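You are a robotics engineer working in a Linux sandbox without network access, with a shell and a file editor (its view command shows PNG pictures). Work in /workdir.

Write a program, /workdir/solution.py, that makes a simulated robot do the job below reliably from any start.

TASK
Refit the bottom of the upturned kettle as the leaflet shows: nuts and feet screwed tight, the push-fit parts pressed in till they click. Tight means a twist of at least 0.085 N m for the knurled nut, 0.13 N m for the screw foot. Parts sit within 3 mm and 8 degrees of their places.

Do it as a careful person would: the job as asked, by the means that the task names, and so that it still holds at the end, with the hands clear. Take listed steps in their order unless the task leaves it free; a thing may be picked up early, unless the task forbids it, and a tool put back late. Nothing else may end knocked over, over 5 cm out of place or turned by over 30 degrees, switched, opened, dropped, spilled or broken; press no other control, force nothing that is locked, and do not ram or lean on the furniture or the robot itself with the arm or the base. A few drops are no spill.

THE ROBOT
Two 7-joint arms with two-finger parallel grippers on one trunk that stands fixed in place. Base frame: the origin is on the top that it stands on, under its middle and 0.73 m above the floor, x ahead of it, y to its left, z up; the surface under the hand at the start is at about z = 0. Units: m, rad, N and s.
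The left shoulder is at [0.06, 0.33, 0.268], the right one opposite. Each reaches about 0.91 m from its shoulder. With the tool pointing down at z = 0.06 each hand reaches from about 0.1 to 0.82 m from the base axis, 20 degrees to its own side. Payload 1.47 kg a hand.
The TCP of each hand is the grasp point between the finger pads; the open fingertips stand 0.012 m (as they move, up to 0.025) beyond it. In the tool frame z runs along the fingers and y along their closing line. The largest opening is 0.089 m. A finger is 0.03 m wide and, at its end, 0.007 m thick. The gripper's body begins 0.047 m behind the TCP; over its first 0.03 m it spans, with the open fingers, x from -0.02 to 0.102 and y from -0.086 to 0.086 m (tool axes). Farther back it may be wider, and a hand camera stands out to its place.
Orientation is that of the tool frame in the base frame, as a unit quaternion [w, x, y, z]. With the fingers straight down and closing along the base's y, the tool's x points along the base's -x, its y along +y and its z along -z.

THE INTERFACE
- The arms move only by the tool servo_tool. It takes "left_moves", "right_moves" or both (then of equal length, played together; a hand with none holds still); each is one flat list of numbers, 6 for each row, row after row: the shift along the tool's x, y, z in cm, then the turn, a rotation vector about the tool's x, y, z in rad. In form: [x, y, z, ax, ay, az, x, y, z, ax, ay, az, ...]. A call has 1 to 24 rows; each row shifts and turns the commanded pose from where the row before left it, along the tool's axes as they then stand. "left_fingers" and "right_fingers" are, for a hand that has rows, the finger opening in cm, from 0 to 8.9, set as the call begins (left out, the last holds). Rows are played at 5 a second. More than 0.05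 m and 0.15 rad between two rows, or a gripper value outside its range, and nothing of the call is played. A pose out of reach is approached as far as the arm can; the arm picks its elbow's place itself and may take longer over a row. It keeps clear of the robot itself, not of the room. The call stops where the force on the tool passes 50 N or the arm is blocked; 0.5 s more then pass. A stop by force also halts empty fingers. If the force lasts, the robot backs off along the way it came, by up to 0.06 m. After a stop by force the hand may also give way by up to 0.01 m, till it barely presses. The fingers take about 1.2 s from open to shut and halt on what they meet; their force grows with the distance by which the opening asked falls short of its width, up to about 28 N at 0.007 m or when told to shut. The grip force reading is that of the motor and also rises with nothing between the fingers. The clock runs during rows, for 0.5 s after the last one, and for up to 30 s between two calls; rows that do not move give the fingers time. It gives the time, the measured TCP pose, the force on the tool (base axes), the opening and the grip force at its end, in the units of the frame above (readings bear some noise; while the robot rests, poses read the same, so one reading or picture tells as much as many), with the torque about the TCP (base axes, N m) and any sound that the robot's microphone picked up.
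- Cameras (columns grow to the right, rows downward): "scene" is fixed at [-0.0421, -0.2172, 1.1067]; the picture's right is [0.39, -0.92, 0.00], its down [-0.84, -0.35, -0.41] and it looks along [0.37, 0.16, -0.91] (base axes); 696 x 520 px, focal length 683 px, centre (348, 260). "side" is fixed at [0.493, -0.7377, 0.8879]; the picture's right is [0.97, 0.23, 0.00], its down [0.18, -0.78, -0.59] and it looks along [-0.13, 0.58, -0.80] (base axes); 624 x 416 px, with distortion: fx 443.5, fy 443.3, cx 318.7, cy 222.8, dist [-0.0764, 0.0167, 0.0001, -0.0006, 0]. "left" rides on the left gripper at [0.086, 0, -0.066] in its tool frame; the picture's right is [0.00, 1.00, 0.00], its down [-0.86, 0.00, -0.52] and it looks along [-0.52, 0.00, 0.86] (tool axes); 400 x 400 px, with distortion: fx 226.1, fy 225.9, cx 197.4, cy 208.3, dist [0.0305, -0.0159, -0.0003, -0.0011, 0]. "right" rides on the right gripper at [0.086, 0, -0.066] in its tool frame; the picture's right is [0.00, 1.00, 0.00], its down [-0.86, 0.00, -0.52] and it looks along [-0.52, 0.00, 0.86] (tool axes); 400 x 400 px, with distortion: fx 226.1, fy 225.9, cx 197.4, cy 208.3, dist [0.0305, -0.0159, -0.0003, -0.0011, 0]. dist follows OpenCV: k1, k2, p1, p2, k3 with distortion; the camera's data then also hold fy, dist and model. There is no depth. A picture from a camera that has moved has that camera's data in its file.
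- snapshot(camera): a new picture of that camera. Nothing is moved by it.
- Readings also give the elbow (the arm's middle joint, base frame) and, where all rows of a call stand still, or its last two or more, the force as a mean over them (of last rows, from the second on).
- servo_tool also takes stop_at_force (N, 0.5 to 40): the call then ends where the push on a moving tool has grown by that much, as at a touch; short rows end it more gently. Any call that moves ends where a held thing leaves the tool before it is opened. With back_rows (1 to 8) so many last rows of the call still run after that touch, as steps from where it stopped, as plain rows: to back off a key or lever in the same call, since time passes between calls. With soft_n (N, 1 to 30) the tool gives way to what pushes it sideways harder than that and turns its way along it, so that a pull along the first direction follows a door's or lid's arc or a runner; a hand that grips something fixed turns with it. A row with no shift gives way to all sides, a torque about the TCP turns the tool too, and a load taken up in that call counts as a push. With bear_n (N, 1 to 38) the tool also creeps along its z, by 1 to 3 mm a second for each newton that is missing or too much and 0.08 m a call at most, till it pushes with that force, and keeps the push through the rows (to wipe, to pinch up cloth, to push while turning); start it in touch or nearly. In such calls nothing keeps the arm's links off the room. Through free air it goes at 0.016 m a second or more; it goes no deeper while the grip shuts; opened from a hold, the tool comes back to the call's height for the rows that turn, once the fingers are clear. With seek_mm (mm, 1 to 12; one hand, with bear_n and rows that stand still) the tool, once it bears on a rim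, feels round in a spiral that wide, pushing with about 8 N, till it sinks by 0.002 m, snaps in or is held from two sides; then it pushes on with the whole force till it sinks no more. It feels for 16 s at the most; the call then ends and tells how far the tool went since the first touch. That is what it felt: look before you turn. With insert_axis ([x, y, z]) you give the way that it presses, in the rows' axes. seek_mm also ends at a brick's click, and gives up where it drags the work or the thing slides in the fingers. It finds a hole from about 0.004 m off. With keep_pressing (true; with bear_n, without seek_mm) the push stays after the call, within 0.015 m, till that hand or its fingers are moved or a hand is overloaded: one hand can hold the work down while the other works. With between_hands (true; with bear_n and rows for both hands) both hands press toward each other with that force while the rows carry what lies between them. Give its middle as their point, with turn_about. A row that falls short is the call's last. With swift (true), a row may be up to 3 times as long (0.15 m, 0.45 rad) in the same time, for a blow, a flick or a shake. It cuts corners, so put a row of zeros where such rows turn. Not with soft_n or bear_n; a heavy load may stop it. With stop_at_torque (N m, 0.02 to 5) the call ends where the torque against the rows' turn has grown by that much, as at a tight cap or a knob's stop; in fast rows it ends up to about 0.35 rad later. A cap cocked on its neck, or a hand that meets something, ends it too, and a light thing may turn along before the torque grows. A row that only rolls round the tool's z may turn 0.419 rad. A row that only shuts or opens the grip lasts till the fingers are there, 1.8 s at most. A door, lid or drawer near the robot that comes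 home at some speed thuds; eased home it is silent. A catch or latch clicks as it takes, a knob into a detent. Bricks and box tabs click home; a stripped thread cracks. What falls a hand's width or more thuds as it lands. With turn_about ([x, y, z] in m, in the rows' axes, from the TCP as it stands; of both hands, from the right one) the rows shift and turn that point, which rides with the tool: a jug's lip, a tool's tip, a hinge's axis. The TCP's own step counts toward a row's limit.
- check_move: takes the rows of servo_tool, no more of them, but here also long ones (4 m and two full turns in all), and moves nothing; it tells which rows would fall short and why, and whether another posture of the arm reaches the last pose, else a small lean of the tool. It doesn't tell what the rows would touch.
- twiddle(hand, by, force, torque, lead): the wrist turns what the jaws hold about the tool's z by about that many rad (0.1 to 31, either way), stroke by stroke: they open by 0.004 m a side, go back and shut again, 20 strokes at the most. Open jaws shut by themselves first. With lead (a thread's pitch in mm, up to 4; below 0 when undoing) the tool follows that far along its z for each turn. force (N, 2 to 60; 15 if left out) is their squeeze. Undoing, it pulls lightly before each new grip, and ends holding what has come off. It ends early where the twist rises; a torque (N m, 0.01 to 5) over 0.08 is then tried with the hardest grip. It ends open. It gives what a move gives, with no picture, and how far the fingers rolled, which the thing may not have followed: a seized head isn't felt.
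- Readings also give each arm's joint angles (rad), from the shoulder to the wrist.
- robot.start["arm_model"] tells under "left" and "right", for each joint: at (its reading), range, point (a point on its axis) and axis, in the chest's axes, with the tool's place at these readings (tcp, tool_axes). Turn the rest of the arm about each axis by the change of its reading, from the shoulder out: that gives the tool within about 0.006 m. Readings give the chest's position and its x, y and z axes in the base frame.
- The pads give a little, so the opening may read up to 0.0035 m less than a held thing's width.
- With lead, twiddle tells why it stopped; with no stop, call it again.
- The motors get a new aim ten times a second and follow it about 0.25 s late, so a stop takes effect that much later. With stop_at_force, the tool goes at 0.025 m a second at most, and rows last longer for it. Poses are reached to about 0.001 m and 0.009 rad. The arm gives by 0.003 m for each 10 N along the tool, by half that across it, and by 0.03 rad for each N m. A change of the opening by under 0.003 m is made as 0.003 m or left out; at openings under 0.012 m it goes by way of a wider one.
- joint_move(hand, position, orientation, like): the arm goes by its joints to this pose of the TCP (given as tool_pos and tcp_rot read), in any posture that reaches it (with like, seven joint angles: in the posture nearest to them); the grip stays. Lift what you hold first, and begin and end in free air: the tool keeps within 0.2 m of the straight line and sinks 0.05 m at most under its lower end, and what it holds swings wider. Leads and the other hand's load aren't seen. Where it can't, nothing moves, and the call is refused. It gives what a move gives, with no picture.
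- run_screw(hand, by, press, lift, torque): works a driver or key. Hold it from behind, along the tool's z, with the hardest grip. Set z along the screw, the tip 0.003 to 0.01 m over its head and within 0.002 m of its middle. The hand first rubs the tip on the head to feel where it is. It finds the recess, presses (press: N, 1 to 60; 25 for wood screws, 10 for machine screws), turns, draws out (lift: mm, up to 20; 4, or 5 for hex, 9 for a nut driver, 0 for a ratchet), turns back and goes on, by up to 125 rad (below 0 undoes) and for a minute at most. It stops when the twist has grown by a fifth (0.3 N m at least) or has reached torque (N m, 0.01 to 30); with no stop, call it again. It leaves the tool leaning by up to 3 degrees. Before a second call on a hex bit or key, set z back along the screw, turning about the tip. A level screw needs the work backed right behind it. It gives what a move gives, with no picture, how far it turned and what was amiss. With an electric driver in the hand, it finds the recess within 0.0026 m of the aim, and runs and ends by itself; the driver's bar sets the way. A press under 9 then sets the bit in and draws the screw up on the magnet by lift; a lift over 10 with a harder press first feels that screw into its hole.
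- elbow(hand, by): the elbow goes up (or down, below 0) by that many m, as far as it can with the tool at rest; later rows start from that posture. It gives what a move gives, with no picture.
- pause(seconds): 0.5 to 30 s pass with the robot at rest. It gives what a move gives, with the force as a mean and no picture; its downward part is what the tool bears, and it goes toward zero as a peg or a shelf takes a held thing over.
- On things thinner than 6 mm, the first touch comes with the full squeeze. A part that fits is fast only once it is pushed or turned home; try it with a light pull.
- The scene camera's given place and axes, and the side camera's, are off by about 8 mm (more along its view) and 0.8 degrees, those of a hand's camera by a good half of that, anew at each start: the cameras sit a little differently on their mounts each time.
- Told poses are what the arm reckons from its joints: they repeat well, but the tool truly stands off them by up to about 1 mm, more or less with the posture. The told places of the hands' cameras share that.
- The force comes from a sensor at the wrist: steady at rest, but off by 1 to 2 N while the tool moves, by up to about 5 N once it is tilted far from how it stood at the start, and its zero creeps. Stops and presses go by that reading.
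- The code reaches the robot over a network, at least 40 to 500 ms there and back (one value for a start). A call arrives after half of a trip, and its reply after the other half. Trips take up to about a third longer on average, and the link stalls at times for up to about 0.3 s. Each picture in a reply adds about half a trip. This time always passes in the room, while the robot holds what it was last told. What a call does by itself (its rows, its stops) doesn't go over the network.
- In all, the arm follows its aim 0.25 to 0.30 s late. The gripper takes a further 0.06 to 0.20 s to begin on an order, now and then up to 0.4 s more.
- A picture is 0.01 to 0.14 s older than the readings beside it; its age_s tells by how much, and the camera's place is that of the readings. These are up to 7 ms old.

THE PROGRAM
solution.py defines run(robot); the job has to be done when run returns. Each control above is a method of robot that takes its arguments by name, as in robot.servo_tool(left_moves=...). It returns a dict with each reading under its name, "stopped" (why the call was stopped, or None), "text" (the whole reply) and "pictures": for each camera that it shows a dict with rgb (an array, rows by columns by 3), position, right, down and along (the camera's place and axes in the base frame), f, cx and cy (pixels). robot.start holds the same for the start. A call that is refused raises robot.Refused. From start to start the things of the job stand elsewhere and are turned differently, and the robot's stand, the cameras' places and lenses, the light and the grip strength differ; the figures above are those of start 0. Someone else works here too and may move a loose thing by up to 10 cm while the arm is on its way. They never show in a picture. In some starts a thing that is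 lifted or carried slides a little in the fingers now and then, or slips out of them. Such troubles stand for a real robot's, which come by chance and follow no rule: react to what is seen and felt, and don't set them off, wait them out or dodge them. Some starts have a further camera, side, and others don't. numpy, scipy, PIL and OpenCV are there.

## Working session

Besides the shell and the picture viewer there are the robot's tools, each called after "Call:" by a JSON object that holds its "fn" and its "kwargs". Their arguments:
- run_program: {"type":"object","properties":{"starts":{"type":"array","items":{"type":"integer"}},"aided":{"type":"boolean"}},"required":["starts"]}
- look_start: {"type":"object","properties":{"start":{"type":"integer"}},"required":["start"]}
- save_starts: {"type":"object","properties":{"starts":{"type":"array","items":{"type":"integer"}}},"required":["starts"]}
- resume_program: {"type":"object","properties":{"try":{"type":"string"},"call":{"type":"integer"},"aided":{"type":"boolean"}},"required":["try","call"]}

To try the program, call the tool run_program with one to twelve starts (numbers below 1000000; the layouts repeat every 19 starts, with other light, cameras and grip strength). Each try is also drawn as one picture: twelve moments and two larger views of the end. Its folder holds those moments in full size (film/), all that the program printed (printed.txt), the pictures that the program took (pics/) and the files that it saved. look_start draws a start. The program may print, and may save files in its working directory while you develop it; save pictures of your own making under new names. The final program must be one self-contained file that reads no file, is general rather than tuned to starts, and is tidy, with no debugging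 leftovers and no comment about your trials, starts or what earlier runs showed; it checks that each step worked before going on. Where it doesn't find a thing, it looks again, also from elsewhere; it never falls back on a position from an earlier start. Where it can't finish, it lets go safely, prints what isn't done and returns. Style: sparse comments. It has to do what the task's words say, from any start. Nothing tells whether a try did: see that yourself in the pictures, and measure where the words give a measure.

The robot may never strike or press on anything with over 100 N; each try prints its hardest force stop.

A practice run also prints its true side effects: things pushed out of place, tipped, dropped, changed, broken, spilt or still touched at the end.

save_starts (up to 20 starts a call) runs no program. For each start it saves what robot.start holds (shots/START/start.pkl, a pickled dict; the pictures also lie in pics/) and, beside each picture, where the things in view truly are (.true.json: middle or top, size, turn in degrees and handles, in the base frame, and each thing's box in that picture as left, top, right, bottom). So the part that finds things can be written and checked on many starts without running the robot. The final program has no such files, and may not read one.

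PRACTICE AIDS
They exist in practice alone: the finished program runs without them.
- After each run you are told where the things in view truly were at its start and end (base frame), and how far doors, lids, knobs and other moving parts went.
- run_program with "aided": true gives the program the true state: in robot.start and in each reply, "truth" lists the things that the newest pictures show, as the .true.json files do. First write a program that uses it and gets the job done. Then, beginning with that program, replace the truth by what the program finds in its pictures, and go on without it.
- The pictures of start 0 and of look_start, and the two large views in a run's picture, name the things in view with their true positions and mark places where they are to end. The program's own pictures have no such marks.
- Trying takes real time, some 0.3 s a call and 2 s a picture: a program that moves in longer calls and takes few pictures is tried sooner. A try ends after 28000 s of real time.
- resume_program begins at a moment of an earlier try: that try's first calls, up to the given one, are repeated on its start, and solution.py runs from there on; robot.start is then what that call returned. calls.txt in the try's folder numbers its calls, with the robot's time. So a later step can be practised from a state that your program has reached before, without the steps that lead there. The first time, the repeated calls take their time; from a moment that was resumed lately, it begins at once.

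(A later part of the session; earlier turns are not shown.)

Call:
{"fn": "run_program", "kwargs": {"starts": [179,180,181,182,183,184,185,186,187,188,189,190]}}

```text
start 179: the program ran to its end; ended at 2094 s after 1320 calls; force stops 0; side effects: none; picture: runs/068_start179/film.png
truly, at the start (base frame, m): thermal cut-out middle [0.518, -0.183, 0.007], turned 144.0 degrees; kettle control middle [0.319, 0.27, 0.015], turned 55.0 degrees; ceramic spacer middle [0.373, -0.191, 0.007], turned 94.0 degrees; ceramic spacer middle [0.444, 0.04, 0.007], turned 47.0 degrees; steam pipe middle [0.407, 0.391, 0.013], turned -137.0 degrees; coupler seal middle [0.056, 0.06, 0.006], turned 138.0 degrees; bottom cover middle [0.293, -0.339, 0.022], turned -34.0 degrees; knurled nut middle [0.46, -0.07, 0.006], turned -93.0 degrees; knurled nut middle [0.506, 0.038, 0.006], turned -86.0 degrees; red link middle [0.496, -0.123, 0.006], turned 31.0 degrees; blue link middle [0.147, -0.046, 0.006], turned -71.0 degrees; pilot light middle [0.618, 0.126, 0.006], turned -45.0 degrees; switch arm middle [0.296, 0.167, 0.005], turned 81.0 degrees; switch paddle middle [0.505, 0.228, 0.006], turned 117.0 degrees; screw foot middle [0.17, -0.081, 0.007], turned -163.0 degrees; screw foot middle [0.047, -0.146, 0.007], turned -54.0 degrees
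truly, at the end (base frame, m): thermal cut-out middle [0.343, -0.018, 0.161], turned 161.0 degrees; kettle control middle [0.342, -0.017, 0.182], turned 45.0 degrees; steam pipe middle [0.306, -0.025, 0.167], turned 161.0 degrees; coupler seal middle [0.342, -0.017, 0.177], turned -43.0 degrees; bottom cover middle [0.343, -0.018, 0.177], turned -136.0 degrees; red link middle [0.353, 0.014, 0.166], turned -135.0 degrees; blue link middle [0.375, -0.007, 0.166], turned -135.0 degrees; pilot light middle [0.335, -0.055, 0.166], turned -126.0 degrees; switch arm middle [0.297, -0.063, 0.167], turned -136.0 degrees; switch paddle middle [0.279, -0.081, 0.179], turned 133.0 degrees; screw foot middle [0.386, 0.026, 0.197], turned -137.0 degrees; screw foot middle [0.359, -0.076, 0.197], turned -104.0 degrees; screw foot middle [0.284, -0.002, 0.197], turned -91.0 degrees; vent cap middle [0.299, -0.021, 0.193], turned -68.0 degrees
Tightened to (N m): knurled nut 0.19, knurled nut 0.17, screw foot 0.25, screw foot 0.22, screw foot 0.28
All parts are fitted.

start 180: the program ran to its end; ended at 1864 s after 1250 calls; force stops 0; side effects: none; picture: runs/068_start180/film.png
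truly, at the start (base frame, m): thermal cut-out middle [0.424, 0.182, 0.007], turned -10.0 degrees; kettle control middle [0.595, 0.003, 0.015], turned -96.0 degrees; ceramic spacer middle [0.47, 0.37, 0.007], turned 179.0 degrees; ceramic spacer middle [0.231, -0.066, 0.007], turned -81.0 degrees; steam pipe middle [0.281, 0.018, 0.013], turned 121.0 degrees; coupler seal middle [0.366, -0.195, 0.006], turned 9.0 degrees; bottom cover middle [0.491, -0.341, 0.022], turned 77.0 degrees; knurled nut middle [0.351, 0.38, 0.006], turned -56.0 degrees; knurled nut middle [0.495, 0.294, 0.006], turned -111.0 degrees; red link middle [0.423, 0.319, 0.006], turned 124.0 degrees; blue link middle [0.302, 0.344, 0.006], turned -34.0 degrees; pilot light middle [0.108, 0.2, 0.006], turned -90.0 degrees; switch arm middle [0.234, 0.125, 0.005], turned -87.0 degrees; switch paddle middle [0.172, -0.103, 0.006], turned -52.0 degrees; screw foot middle [0.551, -0.072, 0.007], turned 65.0 degrees; screw foot middle [0.151, -0.235, 0.007], turned 26.0 degrees
truly, at the end (base frame, m): kettle control middle [0.405, -0.018, 0.182], turned -91.0 degrees; ceramic spacer middle [0.37, -0.018, 0.161], turned -68.0 degrees; steam pipe middle [0.384, -0.049, 0.167], turned -128.0 degrees; coupler seal middle [0.405, -0.018, 0.177], turned -12.0 degrees; bottom cover middle [0.404, -0.018, 0.177], turned -90.0 degrees; knurled nut middle [0.37, -0.018, 0.177], turned -180.0 degrees; knurled nut middle [0.44, -0.019, 0.177], turned 167.0 degrees; blue link middle [0.42, 0.011, 0.166], turned -91.0 degrees; pilot light middle [0.426, -0.051, 0.166], turned -55.0 degrees; switch arm middle [0.404, -0.082, 0.167], turned -91.0 degrees; switch paddle middle [0.404, -0.108, 0.179], turned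 90.0 degrees; screw foot middle [0.457, -0.049, 0.197], turned 57.0 degrees; screw foot middle [0.352, -0.049, 0.197], turned 42.0 degrees; screw foot middle [0.405, 0.043, 0.197], turned 20.0 degrees; vent cap middle [0.376, -0.051, 0.193], turned -107.0 degrees
Tightened to (N m): knurled nut 0.17, knurled nut 0.18, screw foot 0.23, screw foot 0.24, screw foot 0.27
All parts are fitted.

start 181: the program ran to its end; ended at 2151 s after 1225 calls; force stops 0; side effects: none; picture: runs/068_start181/film.png
truly, at the start (base frame, m): thermal cut-out middle [0.407, 0.191, 0.007], turned 53.0 degrees; kettle control middle [0.459, 0.259, 0.015], turned 9.0 degrees; ceramic spacer middle [0.435, 0.353, 0.007], turned -60.0 degrees; ceramic spacer middle [0.383, 0.296, 0.007], turned 120.0 degrees; steam pipe middle [0.27, 0.197, 0.013], turned -86.0 degrees; coupler seal middle [0.612, -0.025, 0.006], turned -147.0 degrees; bottom cover middle [0.413, -0.368, 0.022], turned -109.0 degrees; knurled nut middle [0.545, 0.319, 0.006], turned 152.0 degrees; knurled nut middle [0.517, 0.257, 0.006], turned 81.0 degrees; red link middle [0.502, 0.152, 0.006], turned 67.0 degrees; blue link middle [0.4, 0.401, 0.006], turned 2.0 degrees; pilot light middle [0.451, 0.141, 0.006], turned 140.0 degrees; switch arm middle [0.216, -0.027, 0.005], turned -12.0 degrees; switch paddle middle [0.171, 0.085, 0.006], turned 45.0 degrees; screw foot middle [0.415, -0.183, 0.007], turned 147.0 degrees; screw foot middle [0.64, 0.026, 0.007], turned -134.0 degrees
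truly, at the end (base frame, m): thermal cut-out middle [0.456, 0.031, 0.161], turned 42.0 degrees; kettle control middle [0.457, 0.031, 0.182], turned -92.0 degrees; ceramic spacer middle [0.422, 0.032, 0.161], turned -103.0 degrees; ceramic spacer middle [0.491, 0.03, 0.161], turned 112.0 degrees; steam pipe middle [0.435, 0.0, 0.167], turned -100.0 degrees; coupler seal middle [0.456, 0.031, 0.177], turned 148.0 degrees; bottom cover middle [0.457, 0.031, 0.177], turned -91.0 degrees; knurled nut middle [0.491, 0.03, 0.177], turned 51.0 degrees; red link middle [0.442, 0.061, 0.166], turned -90.0 degrees; blue link middle [0.472, 0.061, 0.166], turned 90.0 degrees; pilot light middle [0.476, 0.0, 0.166], turned -5.0 degrees; switch arm middle [0.456, -0.033, 0.167], turned -90.0 degrees; switch paddle middle [0.455, -0.059, 0.179], turned 179.0 degrees; screw foot middle [0.509, 0.0, 0.197], turned 154.0 degrees; screw foot middle [0.457, 0.092, 0.197], turned -121.0 degrees; screw foot middle [0.403, 0.001, 0.197], turned 67.0 degrees
Tightened to (N m): knurled nut 0.17, knurled nut 0.15, screw foot 0.22, screw foot 0.23, screw foot 0.29
All parts are fitted.

start 182: the program ran to its end; ended at 1974 s after 1237 calls; force stops 0; side effects: none; picture: runs/068_start182/film.png
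truly, at the start (base frame, m): thermal cut-out middle [0.492, 0.116, 0.007], turned -2.0 degrees; kettle control middle [0.539, 0.137, 0.015], turned -179.0 degrees; ceramic spacer middle [0.483, 0.315, 0.007], turned -151.0 degrees; ceramic spacer middle [0.27, -0.055, 0.007], turned 13.0 degrees; steam pipe middle [0.498, 0.055, 0.013], turned 0.0 degrees; coupler seal middle [0.304, -0.19, 0.006], turned 63.0 degrees; bottom cover middle [0.629, -0.313, 0.022], turned -117.0 degrees; knurled nut middle [0.326, 0.155, 0.006], turned 31.0 degrees; knurled nut middle [0.503, 0.257, 0.006], turned -43.0 degrees; red link middle [0.597, -0.049, 0.006], turned -156.0 degrees; blue link middle [0.312, 0.031, 0.006], turned -128.0 degrees; pilot light middle [0.393, 0.378, 0.006], turned 129.0 degrees; switch arm middle [0.415, -0.242, 0.005], turned 15.0 degrees; switch paddle middle [0.237, 0.029, 0.006], turned 86.0 degrees; screw foot middle [0.26, -0.101, 0.007], turned 85.0 degrees; screw foot middle [0.329, -0.367, 0.007], turned 62.0 degrees
truly, at the end (base frame, m): kettle control middle [0.456, -0.071, 0.182], turned 90.0 degrees; ceramic spacer middle [0.491, -0.072, 0.161], turned 143.0 degrees; ceramic spacer middle [0.421, -0.071, 0.161], turned 58.0 degrees; coupler seal middle [0.457, -0.072, 0.177], turned -1.0 degrees; bottom cover middle [0.456, -0.071, 0.177], turned -90.0 degrees; knurled nut middle [0.421, -0.071, 0.177], turned -2.0 degrees; red link middle [0.441, -0.041, 0.166], turned -89.0 degrees; blue link middle [0.471, -0.041, 0.166], turned 91.0 degrees; pilot light middle [0.477, -0.103, 0.166], turned -55.0 degrees; switch arm middle [0.456, -0.135, 0.167], turned -90.0 degrees; switch paddle middle [0.456, -0.161, 0.179], turned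 0.0 degrees; screw foot middle [0.456, -0.01, 0.197], turned 155.0 degrees; screw foot middle [0.403, -0.102, 0.197], turned 99.0 degrees; screw foot middle [0.508, -0.102, 0.197], turned 149.0 degrees; vent cap middle [0.427, -0.104, 0.193], turned -101.0 degrees
Tightened to (N m): knurled nut 0.17, knurled nut 0.17, screw foot 0.22, screw foot 0.29, screw foot 0.29
All parts are fitted.

start 183: the program ran to its end; ended at 2250 s after 1317 calls; force stops 0; side effects: none; picture: runs/068_start183/film.png
truly, at the start (base frame, m): thermal cut-out middle [0.315, -0.139, 0.007], turned -117.0 degrees; kettle control middle [0.508, 0.16, 0.015], turned 108.0 degrees; ceramic spacer middle [0.334, -0.197, 0.007], turned -112.0 degrees; ceramic spacer middle [0.655, -0.045, 0.007], turned -161.0 degrees; steam pipe middle [0.527, 0.226, 0.013], turned 148.0 degrees; coupler seal middle [0.506, -0.307, 0.006], turned -95.0 degrees; bottom cover middle [0.631, -0.155, 0.022], turned -92.0 degrees; knurled nut middle [0.474, 0.041, 0.006], turned -73.0 degrees; knurled nut middle [0.211, -0.055, 0.006], turned -60.0 degrees; red link middle [0.172, -0.184, 0.006], turned -133.0 degrees; blue link middle [0.273, 0.054, 0.006], turned -58.0 degrees; pilot light middle [0.384, 0.053, 0.006], turned -69.0 degrees; switch arm middle [0.435, 0.275, 0.005], turned -57.0 degrees; switch paddle middle [0.296, -0.233, 0.006], turned 171.0 degrees; screw foot middle [0.252, -0.316, 0.007], turned 10.0 degrees; screw foot middle [0.285, -0.03, 0.007], turned -112.0 degrees
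truly, at the end (base frame, m): thermal cut-out middle [0.455, -0.069, 0.161], turned -117.0 degrees; kettle control middle [0.457, -0.068, 0.182], turned 90.0 degrees; ceramic spacer middle [0.491, -0.069, 0.161], turned -129.0 degrees; ceramic spacer middle [0.421, -0.069, 0.161], turned -100.0 degrees; steam pipe middle [0.435, -0.1, 0.167], turned 118.0 degrees; coupler seal middle [0.478, -0.058, 0.187], turned 94.0 degrees; bottom cover middle [0.5, -0.439, 0.022], turned -150.0 degrees; knurled nut middle [0.421, -0.069, 0.177], turned -175.0 degrees; knurled nut middle [0.491, -0.069, 0.177], turned -102.0 degrees; red link middle [0.441, -0.039, 0.166], turned -89.0 degrees; blue link middle [0.471, -0.038, 0.167], turned -86.0 degrees; pilot light middle [0.477, -0.1, 0.166], turned 11.0 degrees; switch arm middle [0.456, -0.133, 0.167], turned -89.0 degrees; switch paddle middle [0.296, -0.233, 0.006], turned 171.0 degrees; screw foot middle [0.252, -0.316, 0.007], turned 10.0 degrees; screw foot middle [0.285, -0.03, 0.007], turned -112.0 degrees
Setback: the bottom cover does not go onto its seat
Setback: the bottom cover does not go onto its seat
Setback: the bottom cover stays too high
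Setback: the bottom cover does not go onto its seat
Setback: the bottom cover stays too high
Setback: the bottom cover stays too high
Stopped: the bottom cover stays too high
Tightened to (N m): knurled nut 0.19, knurled nut 0.20
Not done: bottom cover, screw foot, screw foot, screw foot, switch paddle, vent cap

start 184: the program ran to its end; ended at 2135 s after 1347 calls; force stops 0; side effects: none; picture: runs/068_start184/film.png
truly, at the start (base frame, m): thermal cut-out middle [0.43, 0.288, 0.007], turned -137.0 degrees; kettle control middle [0.533, 0.172, 0.015], turned 103.0 degrees; ceramic spacer middle [0.671, -0.12, 0.007], turned -24.0 degrees; ceramic spacer middle [0.167, 0.035, 0.007], turned -172.0 degrees; steam pipe middle [0.16, 0.094, 0.013], turned -103.0 degrees; coupler seal middle [0.307, -0.163, 0.006], turned 180.0 degrees; bottom cover middle [0.539, -0.401, 0.022], turned 53.0 degrees; knurled nut middle [0.547, 0.038, 0.006], turned 89.0 degrees; knurled nut middle [0.493, 0.098, 0.006], turned 47.0 degrees; red link middle [0.442, 0.173, 0.006], turned -68.0 degrees; blue link middle [0.253, 0.221, 0.006], turned 128.0 degrees; pilot light middle [0.646, -0.057, 0.006], turned 71.0 degrees; switch arm middle [0.359, -0.233, 0.005], turned -24.0 degrees; switch paddle middle [0.462, 0.051, 0.006], turned 1.0 degrees; screw foot middle [0.125, -0.174, 0.007], turned 177.0 degrees; screw foot middle [0.185, -0.294, 0.007], turned 85.0 degrees
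truly, at the end (base frame, m): kettle control middle [0.455, -0.068, 0.182], turned 89.0 degrees; ceramic spacer middle [0.42, -0.068, 0.161], turned -37.0 degrees; ceramic spacer middle [0.49, -0.069, 0.161], turned 141.0 degrees; steam pipe middle [0.434, -0.099, 0.167], turned -153.0 degrees; coupler seal middle [0.455, -0.068, 0.177], turned 117.0 degrees; bottom cover middle [0.455, -0.067, 0.177], turned -91.0 degrees; blue link middle [0.471, -0.038, 0.166], turned 90.0 degrees; pilot light middle [0.476, -0.1, 0.166], turned -2.0 degrees; switch arm middle [0.455, -0.132, 0.167], turned -90.0 degrees; switch paddle middle [0.454, -0.158, 0.179], turned 0.0 degrees; screw foot middle [0.508, -0.099, 0.197], turned -115.0 degrees; screw foot middle [0.402, -0.098, 0.197], turned 28.0 degrees; screw foot middle [0.456, -0.007, 0.197], turned 29.0 degrees; vent cap middle [0.427, -0.1, 0.193], turned -38.0 degrees
Tightened to (N m): knurled nut 0.21, knurled nut 0.16, screw foot 0.22, screw foot 0.27, screw foot 0.33
All parts are fitted.

start 185: the program ran to its end; ended at 2182 s after 1362 calls; force stops 0; side effects: none; picture: runs/068_start185/film.png
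truly, at the start (base frame, m): thermal cut-out middle [0.542, 0.242, 0.007], turned 29.0 degrees; kettle control middle [0.415, 0.12, 0.015], turned 57.0 degrees; ceramic spacer middle [0.548, -0.078, 0.007], turned -73.0 degrees; ceramic spacer middle [0.6, -0.188, 0.007], turned -110.0 degrees; steam pipe middle [0.345, 0.166, 0.013], turned -102.0 degrees; coupler seal middle [0.214, -0.042, 0.006], turned -25.0 degrees; bottom cover middle [0.283, -0.444, 0.022], turned 151.0 degrees; knurled nut middle [0.451, 0.272, 0.006], turned -164.0 degrees; knurled nut middle [0.343, 0.315, 0.006], turned 43.0 degrees; red link middle [0.514, 0.121, 0.006], turned -45.0 degrees; blue link middle [0.228, 0.367, 0.006], turned 13.0 degrees; pilot light middle [0.401, 0.056, 0.006], turned -38.0 degrees; switch arm middle [0.392, -0.277, 0.005], turned -32.0 degrees; switch paddle middle [0.191, 0.034, 0.006], turned 159.0 degrees; screw foot middle [0.262, -0.102, 0.007], turned -175.0 degrees; screw foot middle [0.529, -0.032, 0.007], turned 27.0 degrees
truly, at the end (base frame, m): thermal cut-out middle [0.405, -0.069, 0.161], turned -9.0 degrees; kettle control middle [0.406, -0.069, 0.182], turned 90.0 degrees; ceramic spacer middle [0.44, -0.069, 0.161], turned -74.0 degrees; ceramic spacer middle [0.37, -0.069, 0.161], turned -121.0 degrees; steam pipe middle [0.384, -0.1, 0.167], turned -117.0 degrees; coupler seal middle [0.406, -0.069, 0.177], turned 45.0 degrees; bottom cover middle [0.405, -0.068, 0.177], turned -91.0 degrees; knurled nut middle [0.37, -0.069, 0.177], turned 147.0 degrees; knurled nut middle [0.44, -0.069, 0.177], turned -34.0 degrees; red link middle [0.39, -0.039, 0.166], turned 90.0 degrees; pilot light middle [0.426, -0.1, 0.166], turned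 137.0 degrees; switch arm middle [0.405, -0.133, 0.167], turned -90.0 degrees; switch paddle middle [0.405, -0.159, 0.179], turned 180.0 degrees; screw foot middle [0.458, -0.1, 0.197], turned -165.0 degrees; screw foot middle [0.406, -0.008, 0.197], turned 5.0 degrees; screw foot middle [0.352, -0.099, 0.197], turned 32.0 degrees
Setback: stopped (right hand): the held thing left the tool; the commanded pose is now the measured one
Setback: the pilot light slipped out
Setback: the bottom cover has slid in the fingers
Tightened to (N m): knurled nut 0.15, knurled nut 0.16, screw foot 0.33, screw foot 0.23, screw foot 0.25
All parts are fitted.

start 186: the program ran to its end; ended at 2029 s after 1296 calls; force stops 0; side effects: none; picture: runs/068_start186/film.png
truly, at the start (base frame, m): thermal cut-out middle [0.542, 0.27, 0.007], turned 100.0 degrees; kettle control middle [0.489, 0.092, 0.015], turned 110.0 degrees; ceramic spacer middle [0.353, 0.355, 0.007], turned -163.0 degrees; ceramic spacer middle [0.589, -0.178, 0.007], turned -105.0 degrees; steam pipe middle [0.386, 0.386, 0.013], turned -156.0 degrees; coupler seal middle [0.203, -0.276, 0.006], turned -75.0 degrees; bottom cover middle [0.477, -0.369, 0.022], turned 62.0 degrees; knurled nut middle [0.573, -0.097, 0.006], turned -89.0 degrees; knurled nut middle [0.304, 0.253, 0.006], turned 142.0 degrees; red link middle [0.227, 0.019, 0.006], turned 4.0 degrees; blue link middle [0.556, 0.159, 0.006], turned 111.0 degrees; pilot light middle [0.311, -0.1, 0.006], turned -20.0 degrees; switch arm middle [0.152, 0.075, 0.005], turned -148.0 degrees; switch paddle middle [0.566, 0.065, 0.006], turned -126.0 degrees; screw foot middle [0.259, -0.278, 0.007], turned -152.0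 degrees; screw foot middle [0.633, -0.198, 0.007], turned -107.0 degrees
truly, at the end (base frame, m): thermal cut-out middle [0.456, -0.069, 0.161], turned 55.0 degrees; kettle control middle [0.455, -0.069, 0.182], turned 90.0 degrees; ceramic spacer middle [0.42, -0.069, 0.161], turned -118.0 degrees; steam pipe middle [0.435, -0.1, 0.167], turned 113.0 degrees; coupler seal middle [0.455, -0.07, 0.178], turned 48.0 degrees; bottom cover middle [0.456, -0.069, 0.177], turned -91.0 degrees; knurled nut middle [0.42, -0.068, 0.177], turned -21.0 degrees; red link middle [0.441, -0.039, 0.166], turned 90.0 degrees; blue link middle [0.471, -0.039, 0.166], turned -90.0 degrees; pilot light middle [0.477, -0.1, 0.166], turned 13.0 degrees; switch arm middle [0.455, -0.133, 0.167], turned -90.0 degrees; switch paddle middle [0.455, -0.159, 0.179], turned -1.0 degrees; screw foot middle [0.456, -0.008, 0.197], turned -130.0 degrees; screw foot middle [0.402, -0.099, 0.197], turned -115.0 degrees; screw foot middle [0.508, -0.1, 0.197], turned -136.0 degrees; vent cap middle [0.427, -0.101, 0.193], turned 135.0 degrees
Tightened to (N m): knurled nut 0.18, knurled nut 0.17, screw foot 0.27, screw foot 0.22, screw foot 0.28
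All parts are fitted.

start 187: the program ran to its end; ended at 1746 s after 1241 calls; force stops 0; side effects: none; picture: runs/068_start187/film.png
truly, at the start (base frame, m): thermal cut-out middle [0.633, -0.035, 0.007], turned -3.0 degrees; kettle control middle [0.51, 0.182, 0.015], turned 2.0 degrees; ceramic spacer middle [0.601, -0.204, 0.007], turned 136.0 degrees; ceramic spacer middle [0.337, 0.384, 0.007], turned 79.0 degrees; steam pipe middle [0.241, 0.124, 0.013], turned -115.0 degrees; coupler seal middle [0.204, -0.326, 0.006], turned -67.0 degrees; bottom cover middle [0.5, -0.36, 0.022], turned 19.0 degrees; knurled nut middle [0.586, 0.009, 0.006], turned 171.0 degrees; knurled nut middle [0.442, 0.187, 0.006], turned -133.0 degrees; red link middle [0.316, -0.137, 0.006], turned -67.0 degrees; blue link middle [0.177, 0.035, 0.006], turned 32.0 degrees; pilot light middle [0.215, -0.072, 0.006], turned 96.0 degrees; switch arm middle [0.524, 0.079, 0.005], turned 49.0 degrees; switch paddle middle [0.294, -0.079, 0.006], turned -143.0 degrees; screw foot middle [0.319, 0.036, 0.007], turned -34.0 degrees; screw foot middle [0.291, -0.039, 0.007], turned 7.0 degrees
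truly, at the end (base frame, m): thermal cut-out middle [0.456, -0.07, 0.161], turned -18.0 degrees; kettle control middle [0.456, -0.069, 0.182], turned -91.0 degrees; ceramic spacer middle [0.422, -0.069, 0.161], turned 148.0 degrees; ceramic spacer middle [0.491, -0.071, 0.161], turned -1.0 degrees; steam pipe middle [0.434, -0.1, 0.167], turned -175.0 degrees; coupler seal middle [0.457, -0.07, 0.177], turned -114.0 degrees; bottom cover middle [0.457, -0.069, 0.177], turned -91.0 degrees; knurled nut middle [0.421, -0.069, 0.177], turned 117.0 degrees; knurled nut middle [0.491, -0.07, 0.177], turned -176.0 degrees; red link middle [0.442, -0.039, 0.166], turned 89.0 degrees; blue link middle [0.472, -0.04, 0.166], turned -90.0 degrees; pilot light middle [0.477, -0.101, 0.167], turned 14.0 degrees; switch arm middle [0.455, -0.134, 0.167], turned -91.0 degrees; switch paddle middle [0.454, -0.16, 0.179], turned -2.0 degrees; screw foot middle [0.457, -0.009, 0.197], turned -57.0 degrees; screw foot middle [0.403, -0.099, 0.197], turned 0.0 degrees
Tightened to (N m): knurled nut 0.15, knurled nut 0.18, screw foot 0.25, screw foot 0.26, screw foot 0.27
All parts are fitted.

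start 188: the program ran to its end; ended at 2142 s after 1433 calls; force stops 0; side effects: none; picture: runs/068_start188/film.png
truly, at the start (base frame, m): thermal cut-out middle [0.334, 0.282, 0.007], turned 59.0 degrees; kettle control middle [0.48, 0.2, 0.015], turned -73.0 degrees; ceramic spacer middle [0.279, -0.011, 0.007], turned 40.0 degrees; ceramic spacer middle [0.37, 0.074, 0.007], turned -6.0 degrees; steam pipe middle [0.406, 0.111, 0.013], turned -140.0 degrees; coupler seal middle [0.186, 0.031, 0.006], turned -148.0 degrees; bottom cover middle [0.564, -0.362, 0.022], turned -110.0 degrees; knurled nut middle [0.234, 0.14, 0.006], turned -69.0 degrees; knurled nut middle [0.47, 0.04, 0.006], turned 95.0 degrees; red link middle [0.238, -0.055, 0.006], turned -29.0 degrees; blue link middle [0.33, 0.08, 0.011], turned -164.0 degrees; pilot light middle [0.524, -0.032, 0.006], turned 10.0 degrees; switch arm middle [0.241, 0.067, 0.005], turned -83.0 degrees; switch paddle middle [0.172, -0.33, 0.006], turned 84.0 degrees; screw foot middle [0.28, -0.323, 0.007], turned 15.0 degrees; screw foot middle [0.333, -0.378, 0.007], turned 116.0 degrees
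truly, at the end (base frame, m): thermal cut-out middle [0.406, -0.118, 0.161], turned 14.0 degrees; kettle control middle [0.405, -0.118, 0.182], turned -91.0 degrees; ceramic spacer middle [0.44, -0.119, 0.161], turned -2.0 degrees; steam pipe middle [0.384, -0.149, 0.167], turned -156.0 degrees; coupler seal middle [0.406, -0.118, 0.177], turned -113.0 degrees; bottom cover middle [0.405, -0.118, 0.177], turned -91.0 degrees; knurled nut middle [0.37, -0.118, 0.177], turned -146.0 degrees; red link middle [0.39, -0.088, 0.166], turned 88.0 degrees; blue link middle [0.42, -0.088, 0.166], turned -89.0 degrees; pilot light middle [0.426, -0.15, 0.166], turned -174.0 degrees; switch arm middle [0.405, -0.182, 0.167], turned -90.0 degrees; switch paddle middle [0.405, -0.208, 0.179], turned 0.0 degrees; screw foot middle [0.458, -0.149, 0.197], turned 43.0 degrees; screw foot middle [0.352, -0.148, 0.197], turned 154.0 degrees; screw foot middle [0.406, -0.057, 0.197], turned 92.0 degrees; vent cap middle [0.377, -0.15, 0.193], turned -135.0 degrees
Setback: the fingers did not close on the ceramic spacer
Setback: stopped (right hand): the held thing left the tool; the commanded pose is now the measured one
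Setback: the red link slipped out
Setback: stopped (left hand): the held thing left the tool; the commanded pose is now the measured one
Setback: the pilot light slipped out
Setback: stopped (right hand): the held thing left the tool; the commanded pose is now the measured one
Setback: the pilot light slipped out
Tightened to (N m): knurled nut 0.18, knurled nut 0.17, screw foot 0.22, screw foot 0.32, screw foot 0.23
All parts are fitted.

start 189: the program ran to its end; ended at 2165 s after 1306 calls; force stops 0; side effects: none; picture: runs/068_start189/film.png
truly, at the start (base frame, m): thermal cut-out middle [0.406, 0.147, 0.007], turned 56.0 degrees; kettle control middle [0.392, 0.22, 0.015], turned -77.0 degrees; ceramic spacer middle [0.082, -0.04, 0.007], turned -27.0 degrees; ceramic spacer middle [0.446, 0.288, 0.007], turned 104.0 degrees; steam pipe middle [0.474, 0.234, 0.013], turned -63.0 degrees; coupler seal middle [0.148, -0.107, 0.006], turned 155.0 degrees; bottom cover middle [0.462, -0.34, 0.022], turned 4.0 degrees; knurled nut middle [0.203, 0.267, 0.006], turned 80.0 degrees; knurled nut middle [0.398, 0.068, 0.006], turned -70.0 degrees; red link middle [0.312, 0.291, 0.006], turned 41.0 degrees; blue link middle [0.271, 0.401, 0.006], turned -22.0 degrees; pilot light middle [0.22, 0.028, 0.006], turned 120.0 degrees; switch arm middle [0.508, -0.071, 0.005], turned -123.0 degrees; switch paddle middle [0.209, -0.171, 0.006], turned 30.0 degrees; screw foot middle [0.307, -0.417, 0.007], turned 1.0 degrees; screw foot middle [0.247, -0.264, 0.007], turned 55.0 degrees
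truly, at the end (base frame, m): thermal cut-out middle [0.354, -0.072, 0.161], turned 27.0 degrees; kettle control middle [0.355, -0.072, 0.182], turned -90.0 degrees; ceramic spacer middle [0.32, -0.072, 0.161], turned -66.0 degrees; ceramic spacer middle [0.389, -0.072, 0.161], turned 49.0 degrees; steam pipe middle [0.333, -0.102, 0.167], turned -109.0 degrees; coupler seal middle [0.355, -0.072, 0.177], turned 127.0 degrees; bottom cover middle [0.354, -0.072, 0.177], turned -90.0 degrees; red link middle [0.34, -0.041, 0.166], turned 90.0 degrees; pilot light middle [0.376, -0.103, 0.166], turned -21.0 degrees; switch arm middle [0.354, -0.135, 0.167], turned -90.0 degrees; switch paddle middle [0.354, -0.161, 0.179], turned 0.0 degrees; screw foot middle [0.302, -0.102, 0.197], turned -22.0 degrees; screw foot middle [0.355, -0.01, 0.197], turned 50.0 degrees; screw foot middle [0.407, -0.102, 0.197], turned 108.0 degrees; vent cap middle [0.326, -0.105, 0.193], turned 15.0 degrees
Tightened to (N m): knurled nut 0.18, knurled nut 0.16, screw foot 0.24, screw foot 0.22, screw foot 0.30
All parts are fitted.

start 190: the program ran to its end; ended at 1913 s after 1224 calls; force stops 0; side effects: none; picture: runs/068_start190/film.png
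truly, at the start (base frame, m): thermal cut-out middle [0.341, 0.034, 0.007], turned 96.0 degrees; kettle control middle [0.505, 0.136, 0.015], turned -36.0 degrees; ceramic spacer middle [0.23, 0.23, 0.007], turned 144.0 degrees; ceramic spacer middle [0.296, -0.007, 0.007], turned 106.0 degrees; steam pipe middle [0.4, 0.036, 0.013], turned -5.0 degrees; coupler seal middle [0.18, -0.408, 0.006], turned -16.0 degrees; bottom cover middle [0.434, -0.388, 0.022], turned 106.0 degrees; knurled nut middle [0.601, -0.087, 0.006], turned -82.0 degrees; knurled nut middle [0.229, 0.173, 0.006], turned 2.0 degrees; red link middle [0.459, 0.261, 0.006], turned 6.0 degrees; blue link middle [0.329, 0.298, 0.006], turned 57.0 degrees; pilot light middle [0.111, -0.103, 0.006], turned 177.0 degrees; switch arm middle [0.394, 0.155, 0.005], turned -126.0 degrees; switch paddle middle [0.14, 0.134, 0.006], turned 155.0 degrees; screw foot middle [0.442, 0.061, 0.007], turned 136.0 degrees; screw foot middle [0.546, -0.153, 0.007], turned -35.0 degrees
truly, at the end (base frame, m): kettle control middle [0.404, -0.12, 0.182], turned -90.0 degrees; ceramic spacer middle [0.37, -0.119, 0.161], turned 20.0 degrees; steam pipe middle [0.384, -0.15, 0.167], turned -20.0 degrees; coupler seal middle [0.405, -0.119, 0.177], turned 99.0 degrees; bottom cover middle [0.405, -0.119, 0.177], turned -90.0 degrees; knurled nut middle [0.37, -0.12, 0.177], turned -132.0 degrees; red link middle [0.39, -0.09, 0.166], turned 90.0 degrees; blue link middle [0.42, -0.09, 0.166], turned -90.0 degrees; pilot light middle [0.427, -0.151, 0.166], turned 14.0 degrees; switch arm middle [0.405, -0.184, 0.167], turned -90.0 degrees; switch paddle middle [0.405, -0.21, 0.179], turned 90.0 degrees;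 screw foot middle [0.405, -0.059, 0.197], turned 111.0 degrees; screw foot middle [0.352, -0.15, 0.197], turned -56.0 degrees; screw foot middle [0.458, -0.15, 0.197], turned 7.0 degrees; vent cap middle [0.377, -0.152, 0.193], turned -177.0 degrees
Tightened to (N m): knurled nut 0.16, knurled nut 0.15, screw foot 0.25, screw foot 0.23, screw foot 0.23
All parts are fitted.
```

```bash
cd /workdir
ls runs/068_start183 runs/068_start183/pics | head -20; ls runs/068_start183/pics | wc -l; wc -l runs/068_start183/calls.txt; head -5 runs/068_start183/calls.txt; grep -n "fingers.: 2.4\|fingers=2.4\|3\.8" runs/068_start183/calls.txt | head -20 | cut -c1-200
```

```text
runs/068_start183:
calls.txt
film
film.png
pics
printed.txt
solution.py

runs/068_start183/pics:
000_left.json
000_left.png
000_right.json
000_right.png
000_scene.json
000_scene.png
000_side.json
000_side.png
003_left.json
003_left.png
007_right.json
244
1317 runs/068_start183/calls.txt
1 2.5 s joint_move
2 3.7 s pause
3 4.0 s snapshot
4 6.7 s joint_move
5 8.0 s pause
140:140 263.8 s pause
264:264 473.8 s servo_tool
555:555 913.8 s servo_tool
567:567 933.8 s servo_tool
587:587 963.8 s servo_tool
693:693 1123.8 s joint_move
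700:700 1133.8 s servo_tool
787:787 1273.8 s servo_tool
820:820 1333.8 s servo_tool
846:846 1373.8 s servo_tool
984:984 1573.8 s servo_tool
1047:1047 1673.8 s joint_move
1152:1152 1933.8 s servo_tool
1191:1191 1993.8 s servo_tool
1236:1236 2083.8 s pause
1280:1280 2163.8 s snapshot
```

```bash
cd /workdir && cat > /tmp/u4.py <<'E'
import glob,json,cv2,numpy as np,sys
run=sys.argv[1]; a,b=int(sys.argv[2]),int(sys.argv[3])
fs=sorted([f for f in glob.glob(f'/workdir/runs/{run}/pics/*.png') if a<=int(f.split('/')[-1].split('_')[0])<=b],key=lambda f:int(f.split('/')[-1].split('_')[0]))
ims=[]
for f in fs:
    im=cv2.imread(f); im=np.uint8(255*(im/255)**0.7); im=cv2.resize(im[100:360,70:330],(390,390),interpolation=cv2.INTER_CUBIC); cv2.putText(im,f.split('/')[-1][:-4],(5,18),0,0.6,(0,255,255),2); ims.append(im)
while len(ims)%4: ims.append(ims[0]*0)
cv2.imwrite('/tmp/u4.png',np.vstack([np.hstack(ims[i:i+4]) for i in range(0,len(ims),4)])); print(len(fs))
E
ls runs/068_start183/pics | grep png | sort -n | tr '\n' ' ' | sed 's/.png//g;s/_right/r/g;s/_left/l/g'; python3 /tmp/u4.py 068_start183 770 900
```

```text
000l 000r 000_scene 000_side 003l 007r 012l 017l 022l 026l 031r 036r 041r 045r 051r 057r 063r 067r 079r 084r 094r 100r 103r 117r 123r 127r 133r 139r 142r 156r 162r 166r 174l 183l 196r 204r 209r 213r 225r 232l 237l 241l 247l 259l 270l 279l 284l 287l 304l 309l 318l 323l 326l 344l 350r 362r 376l 388l 399r 407r 413r 416r 438r 443r 451r 456r 459r 473r 477r 482r 488r 491r 726r 731r 739r 748r 757r 762r 765r 906r 911r 920r 925r 928r 943r 984r 1009r 1014r 1024r 1038l 1049l 1061l 1068l 1073l 1076l 1084l 1088r 1093r 1096r 1104r 1109r 1137r 1147r 1152r 1157r 1185r 1195r 1201r 1206r 1232r 1240r 1247r 1252r 1280r 1288r 1296r 1301r 1327r 1337r 1345r 1350r 1374r Traceback (most recent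 call last):
  File "/tmp/u4.py", line 8, in <module>
    cv2.imwrite('/tmp/u4.png',np.vstack([np.hstack(ims[i:i+4]) for i in range(0,len(ims),4)])); print(len(fs))
                              ~~~~~~~~~^^^^^^^^^^^^^^^^^^^^^^^^^^^^^^^^^^^^^^^^^^^^^^^^^^^^^^
    return _nx.concatenate(arrs, 0, dtype=dtype, casting=casting)
           ~~~~~~~~~~~~~~~^^^^^^^^^^^^^^^^^^^^^^^^^^^^^^^^^^^^^^^
ValueError: need at least one array to concatenate
```

View /tmp/u4.png

```text
The path /tmp/u4.png does not exist. Please provide a valid path.
```

```bash
cd /workdir && python3 /tmp/u4.py 068_start183 906 1084; sed -n 875,985p runs/068_start183/calls.txt | awk '{printf "%s:%s:%s ", $1,$2,substr($4,1,2)}'
```

```text
17
875:1412.5:se 876:1413.7:pa 877:1415.3:se 878:1416.8:se 879:1418.2:se 880:1419.7:se 881:1420.9:se 882:1421.9:se 883:1423.4:se 884:1424.5:jo 885:1425.8:pa 886:1426.0:sn 887:1428.7:se 888:1429.9:se 889:1431.1:se 890:1432.3:se 891:1433.5:se 892:1434.8:pa 893:1437.2:se 894:1438.1:se 895:1439.1:se 896:1440.2:se 897:1441.1:se 898:1442.5:se 899:1443.7:se 900:1445.0:pa 901:1447.0:se 902:1448.1:se 903:1449.1:se 904:1450.1:se 905:1451.7:se 906:1452.7:se 907:1454.1:se 908:1455.6:se 909:1456.8:se 910:1459.1:se 911:1460.9:se 912:1461.9:se 913:1463.4:se 914:1465.1:se 915:1466.0:se 916:1467.5:se 917:1469.3:se 918:1470.3:se 919:1471.4:se 920:1472.4:se 921:1474.3:se 922:1475.5:se 923:1477.0:se 924:1478.6:jo 925:1479.8:pa 926:1480.0:sn 927:1482.0:se 928:1483.2:se 929:1484.6:se 930:1485.8:se 931:1487.0:pa 932:1488.3:se 933:1489.3:se 934:1490.3:se 935:1491.3:se 936:1492.3:se 937:1493.3:se 938:1494.3:se 939:1495.9:se 940:1496.9:se 941:1497.9:se 942:1498.9:se 943:1499.9:se 944:1500.9:se 945:1502.5:se 946:1504.1:se 947:1505.1:se 948:1507.0:se 949:1508.2:se 950:1509.4:pa 951:1509.7:sn 952:1513.4:se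 953:1514.6:jo 954:1516.8:jo 955:1518.1:pa 956:1518.3:sn 957:1523.0:se 958:1525.0:se 959:1526.2:se 960:1527.4:se 961:1528.6:se 962:1530.7:se 963:1532.1:se 964:1540.7:jo 965:1541.9:pa 966:1542.1:sn 967:1543.7:se 968:1544.9:se 969:1546.1:se 970:1547.3:se 971:1549.3:se 972:1550.7:se 973:1552.1:se 974:1554.5:se 975:1556.4:jo 976:1558.4:jo 977:1562.7:jo 978:1564.0:pa 979:1564.2:sn 980:1568.2:se 981:1570.2:se 982:1571.4:se 983:1572.6:se 984:1573.8:se 985:1576.0:se 
```

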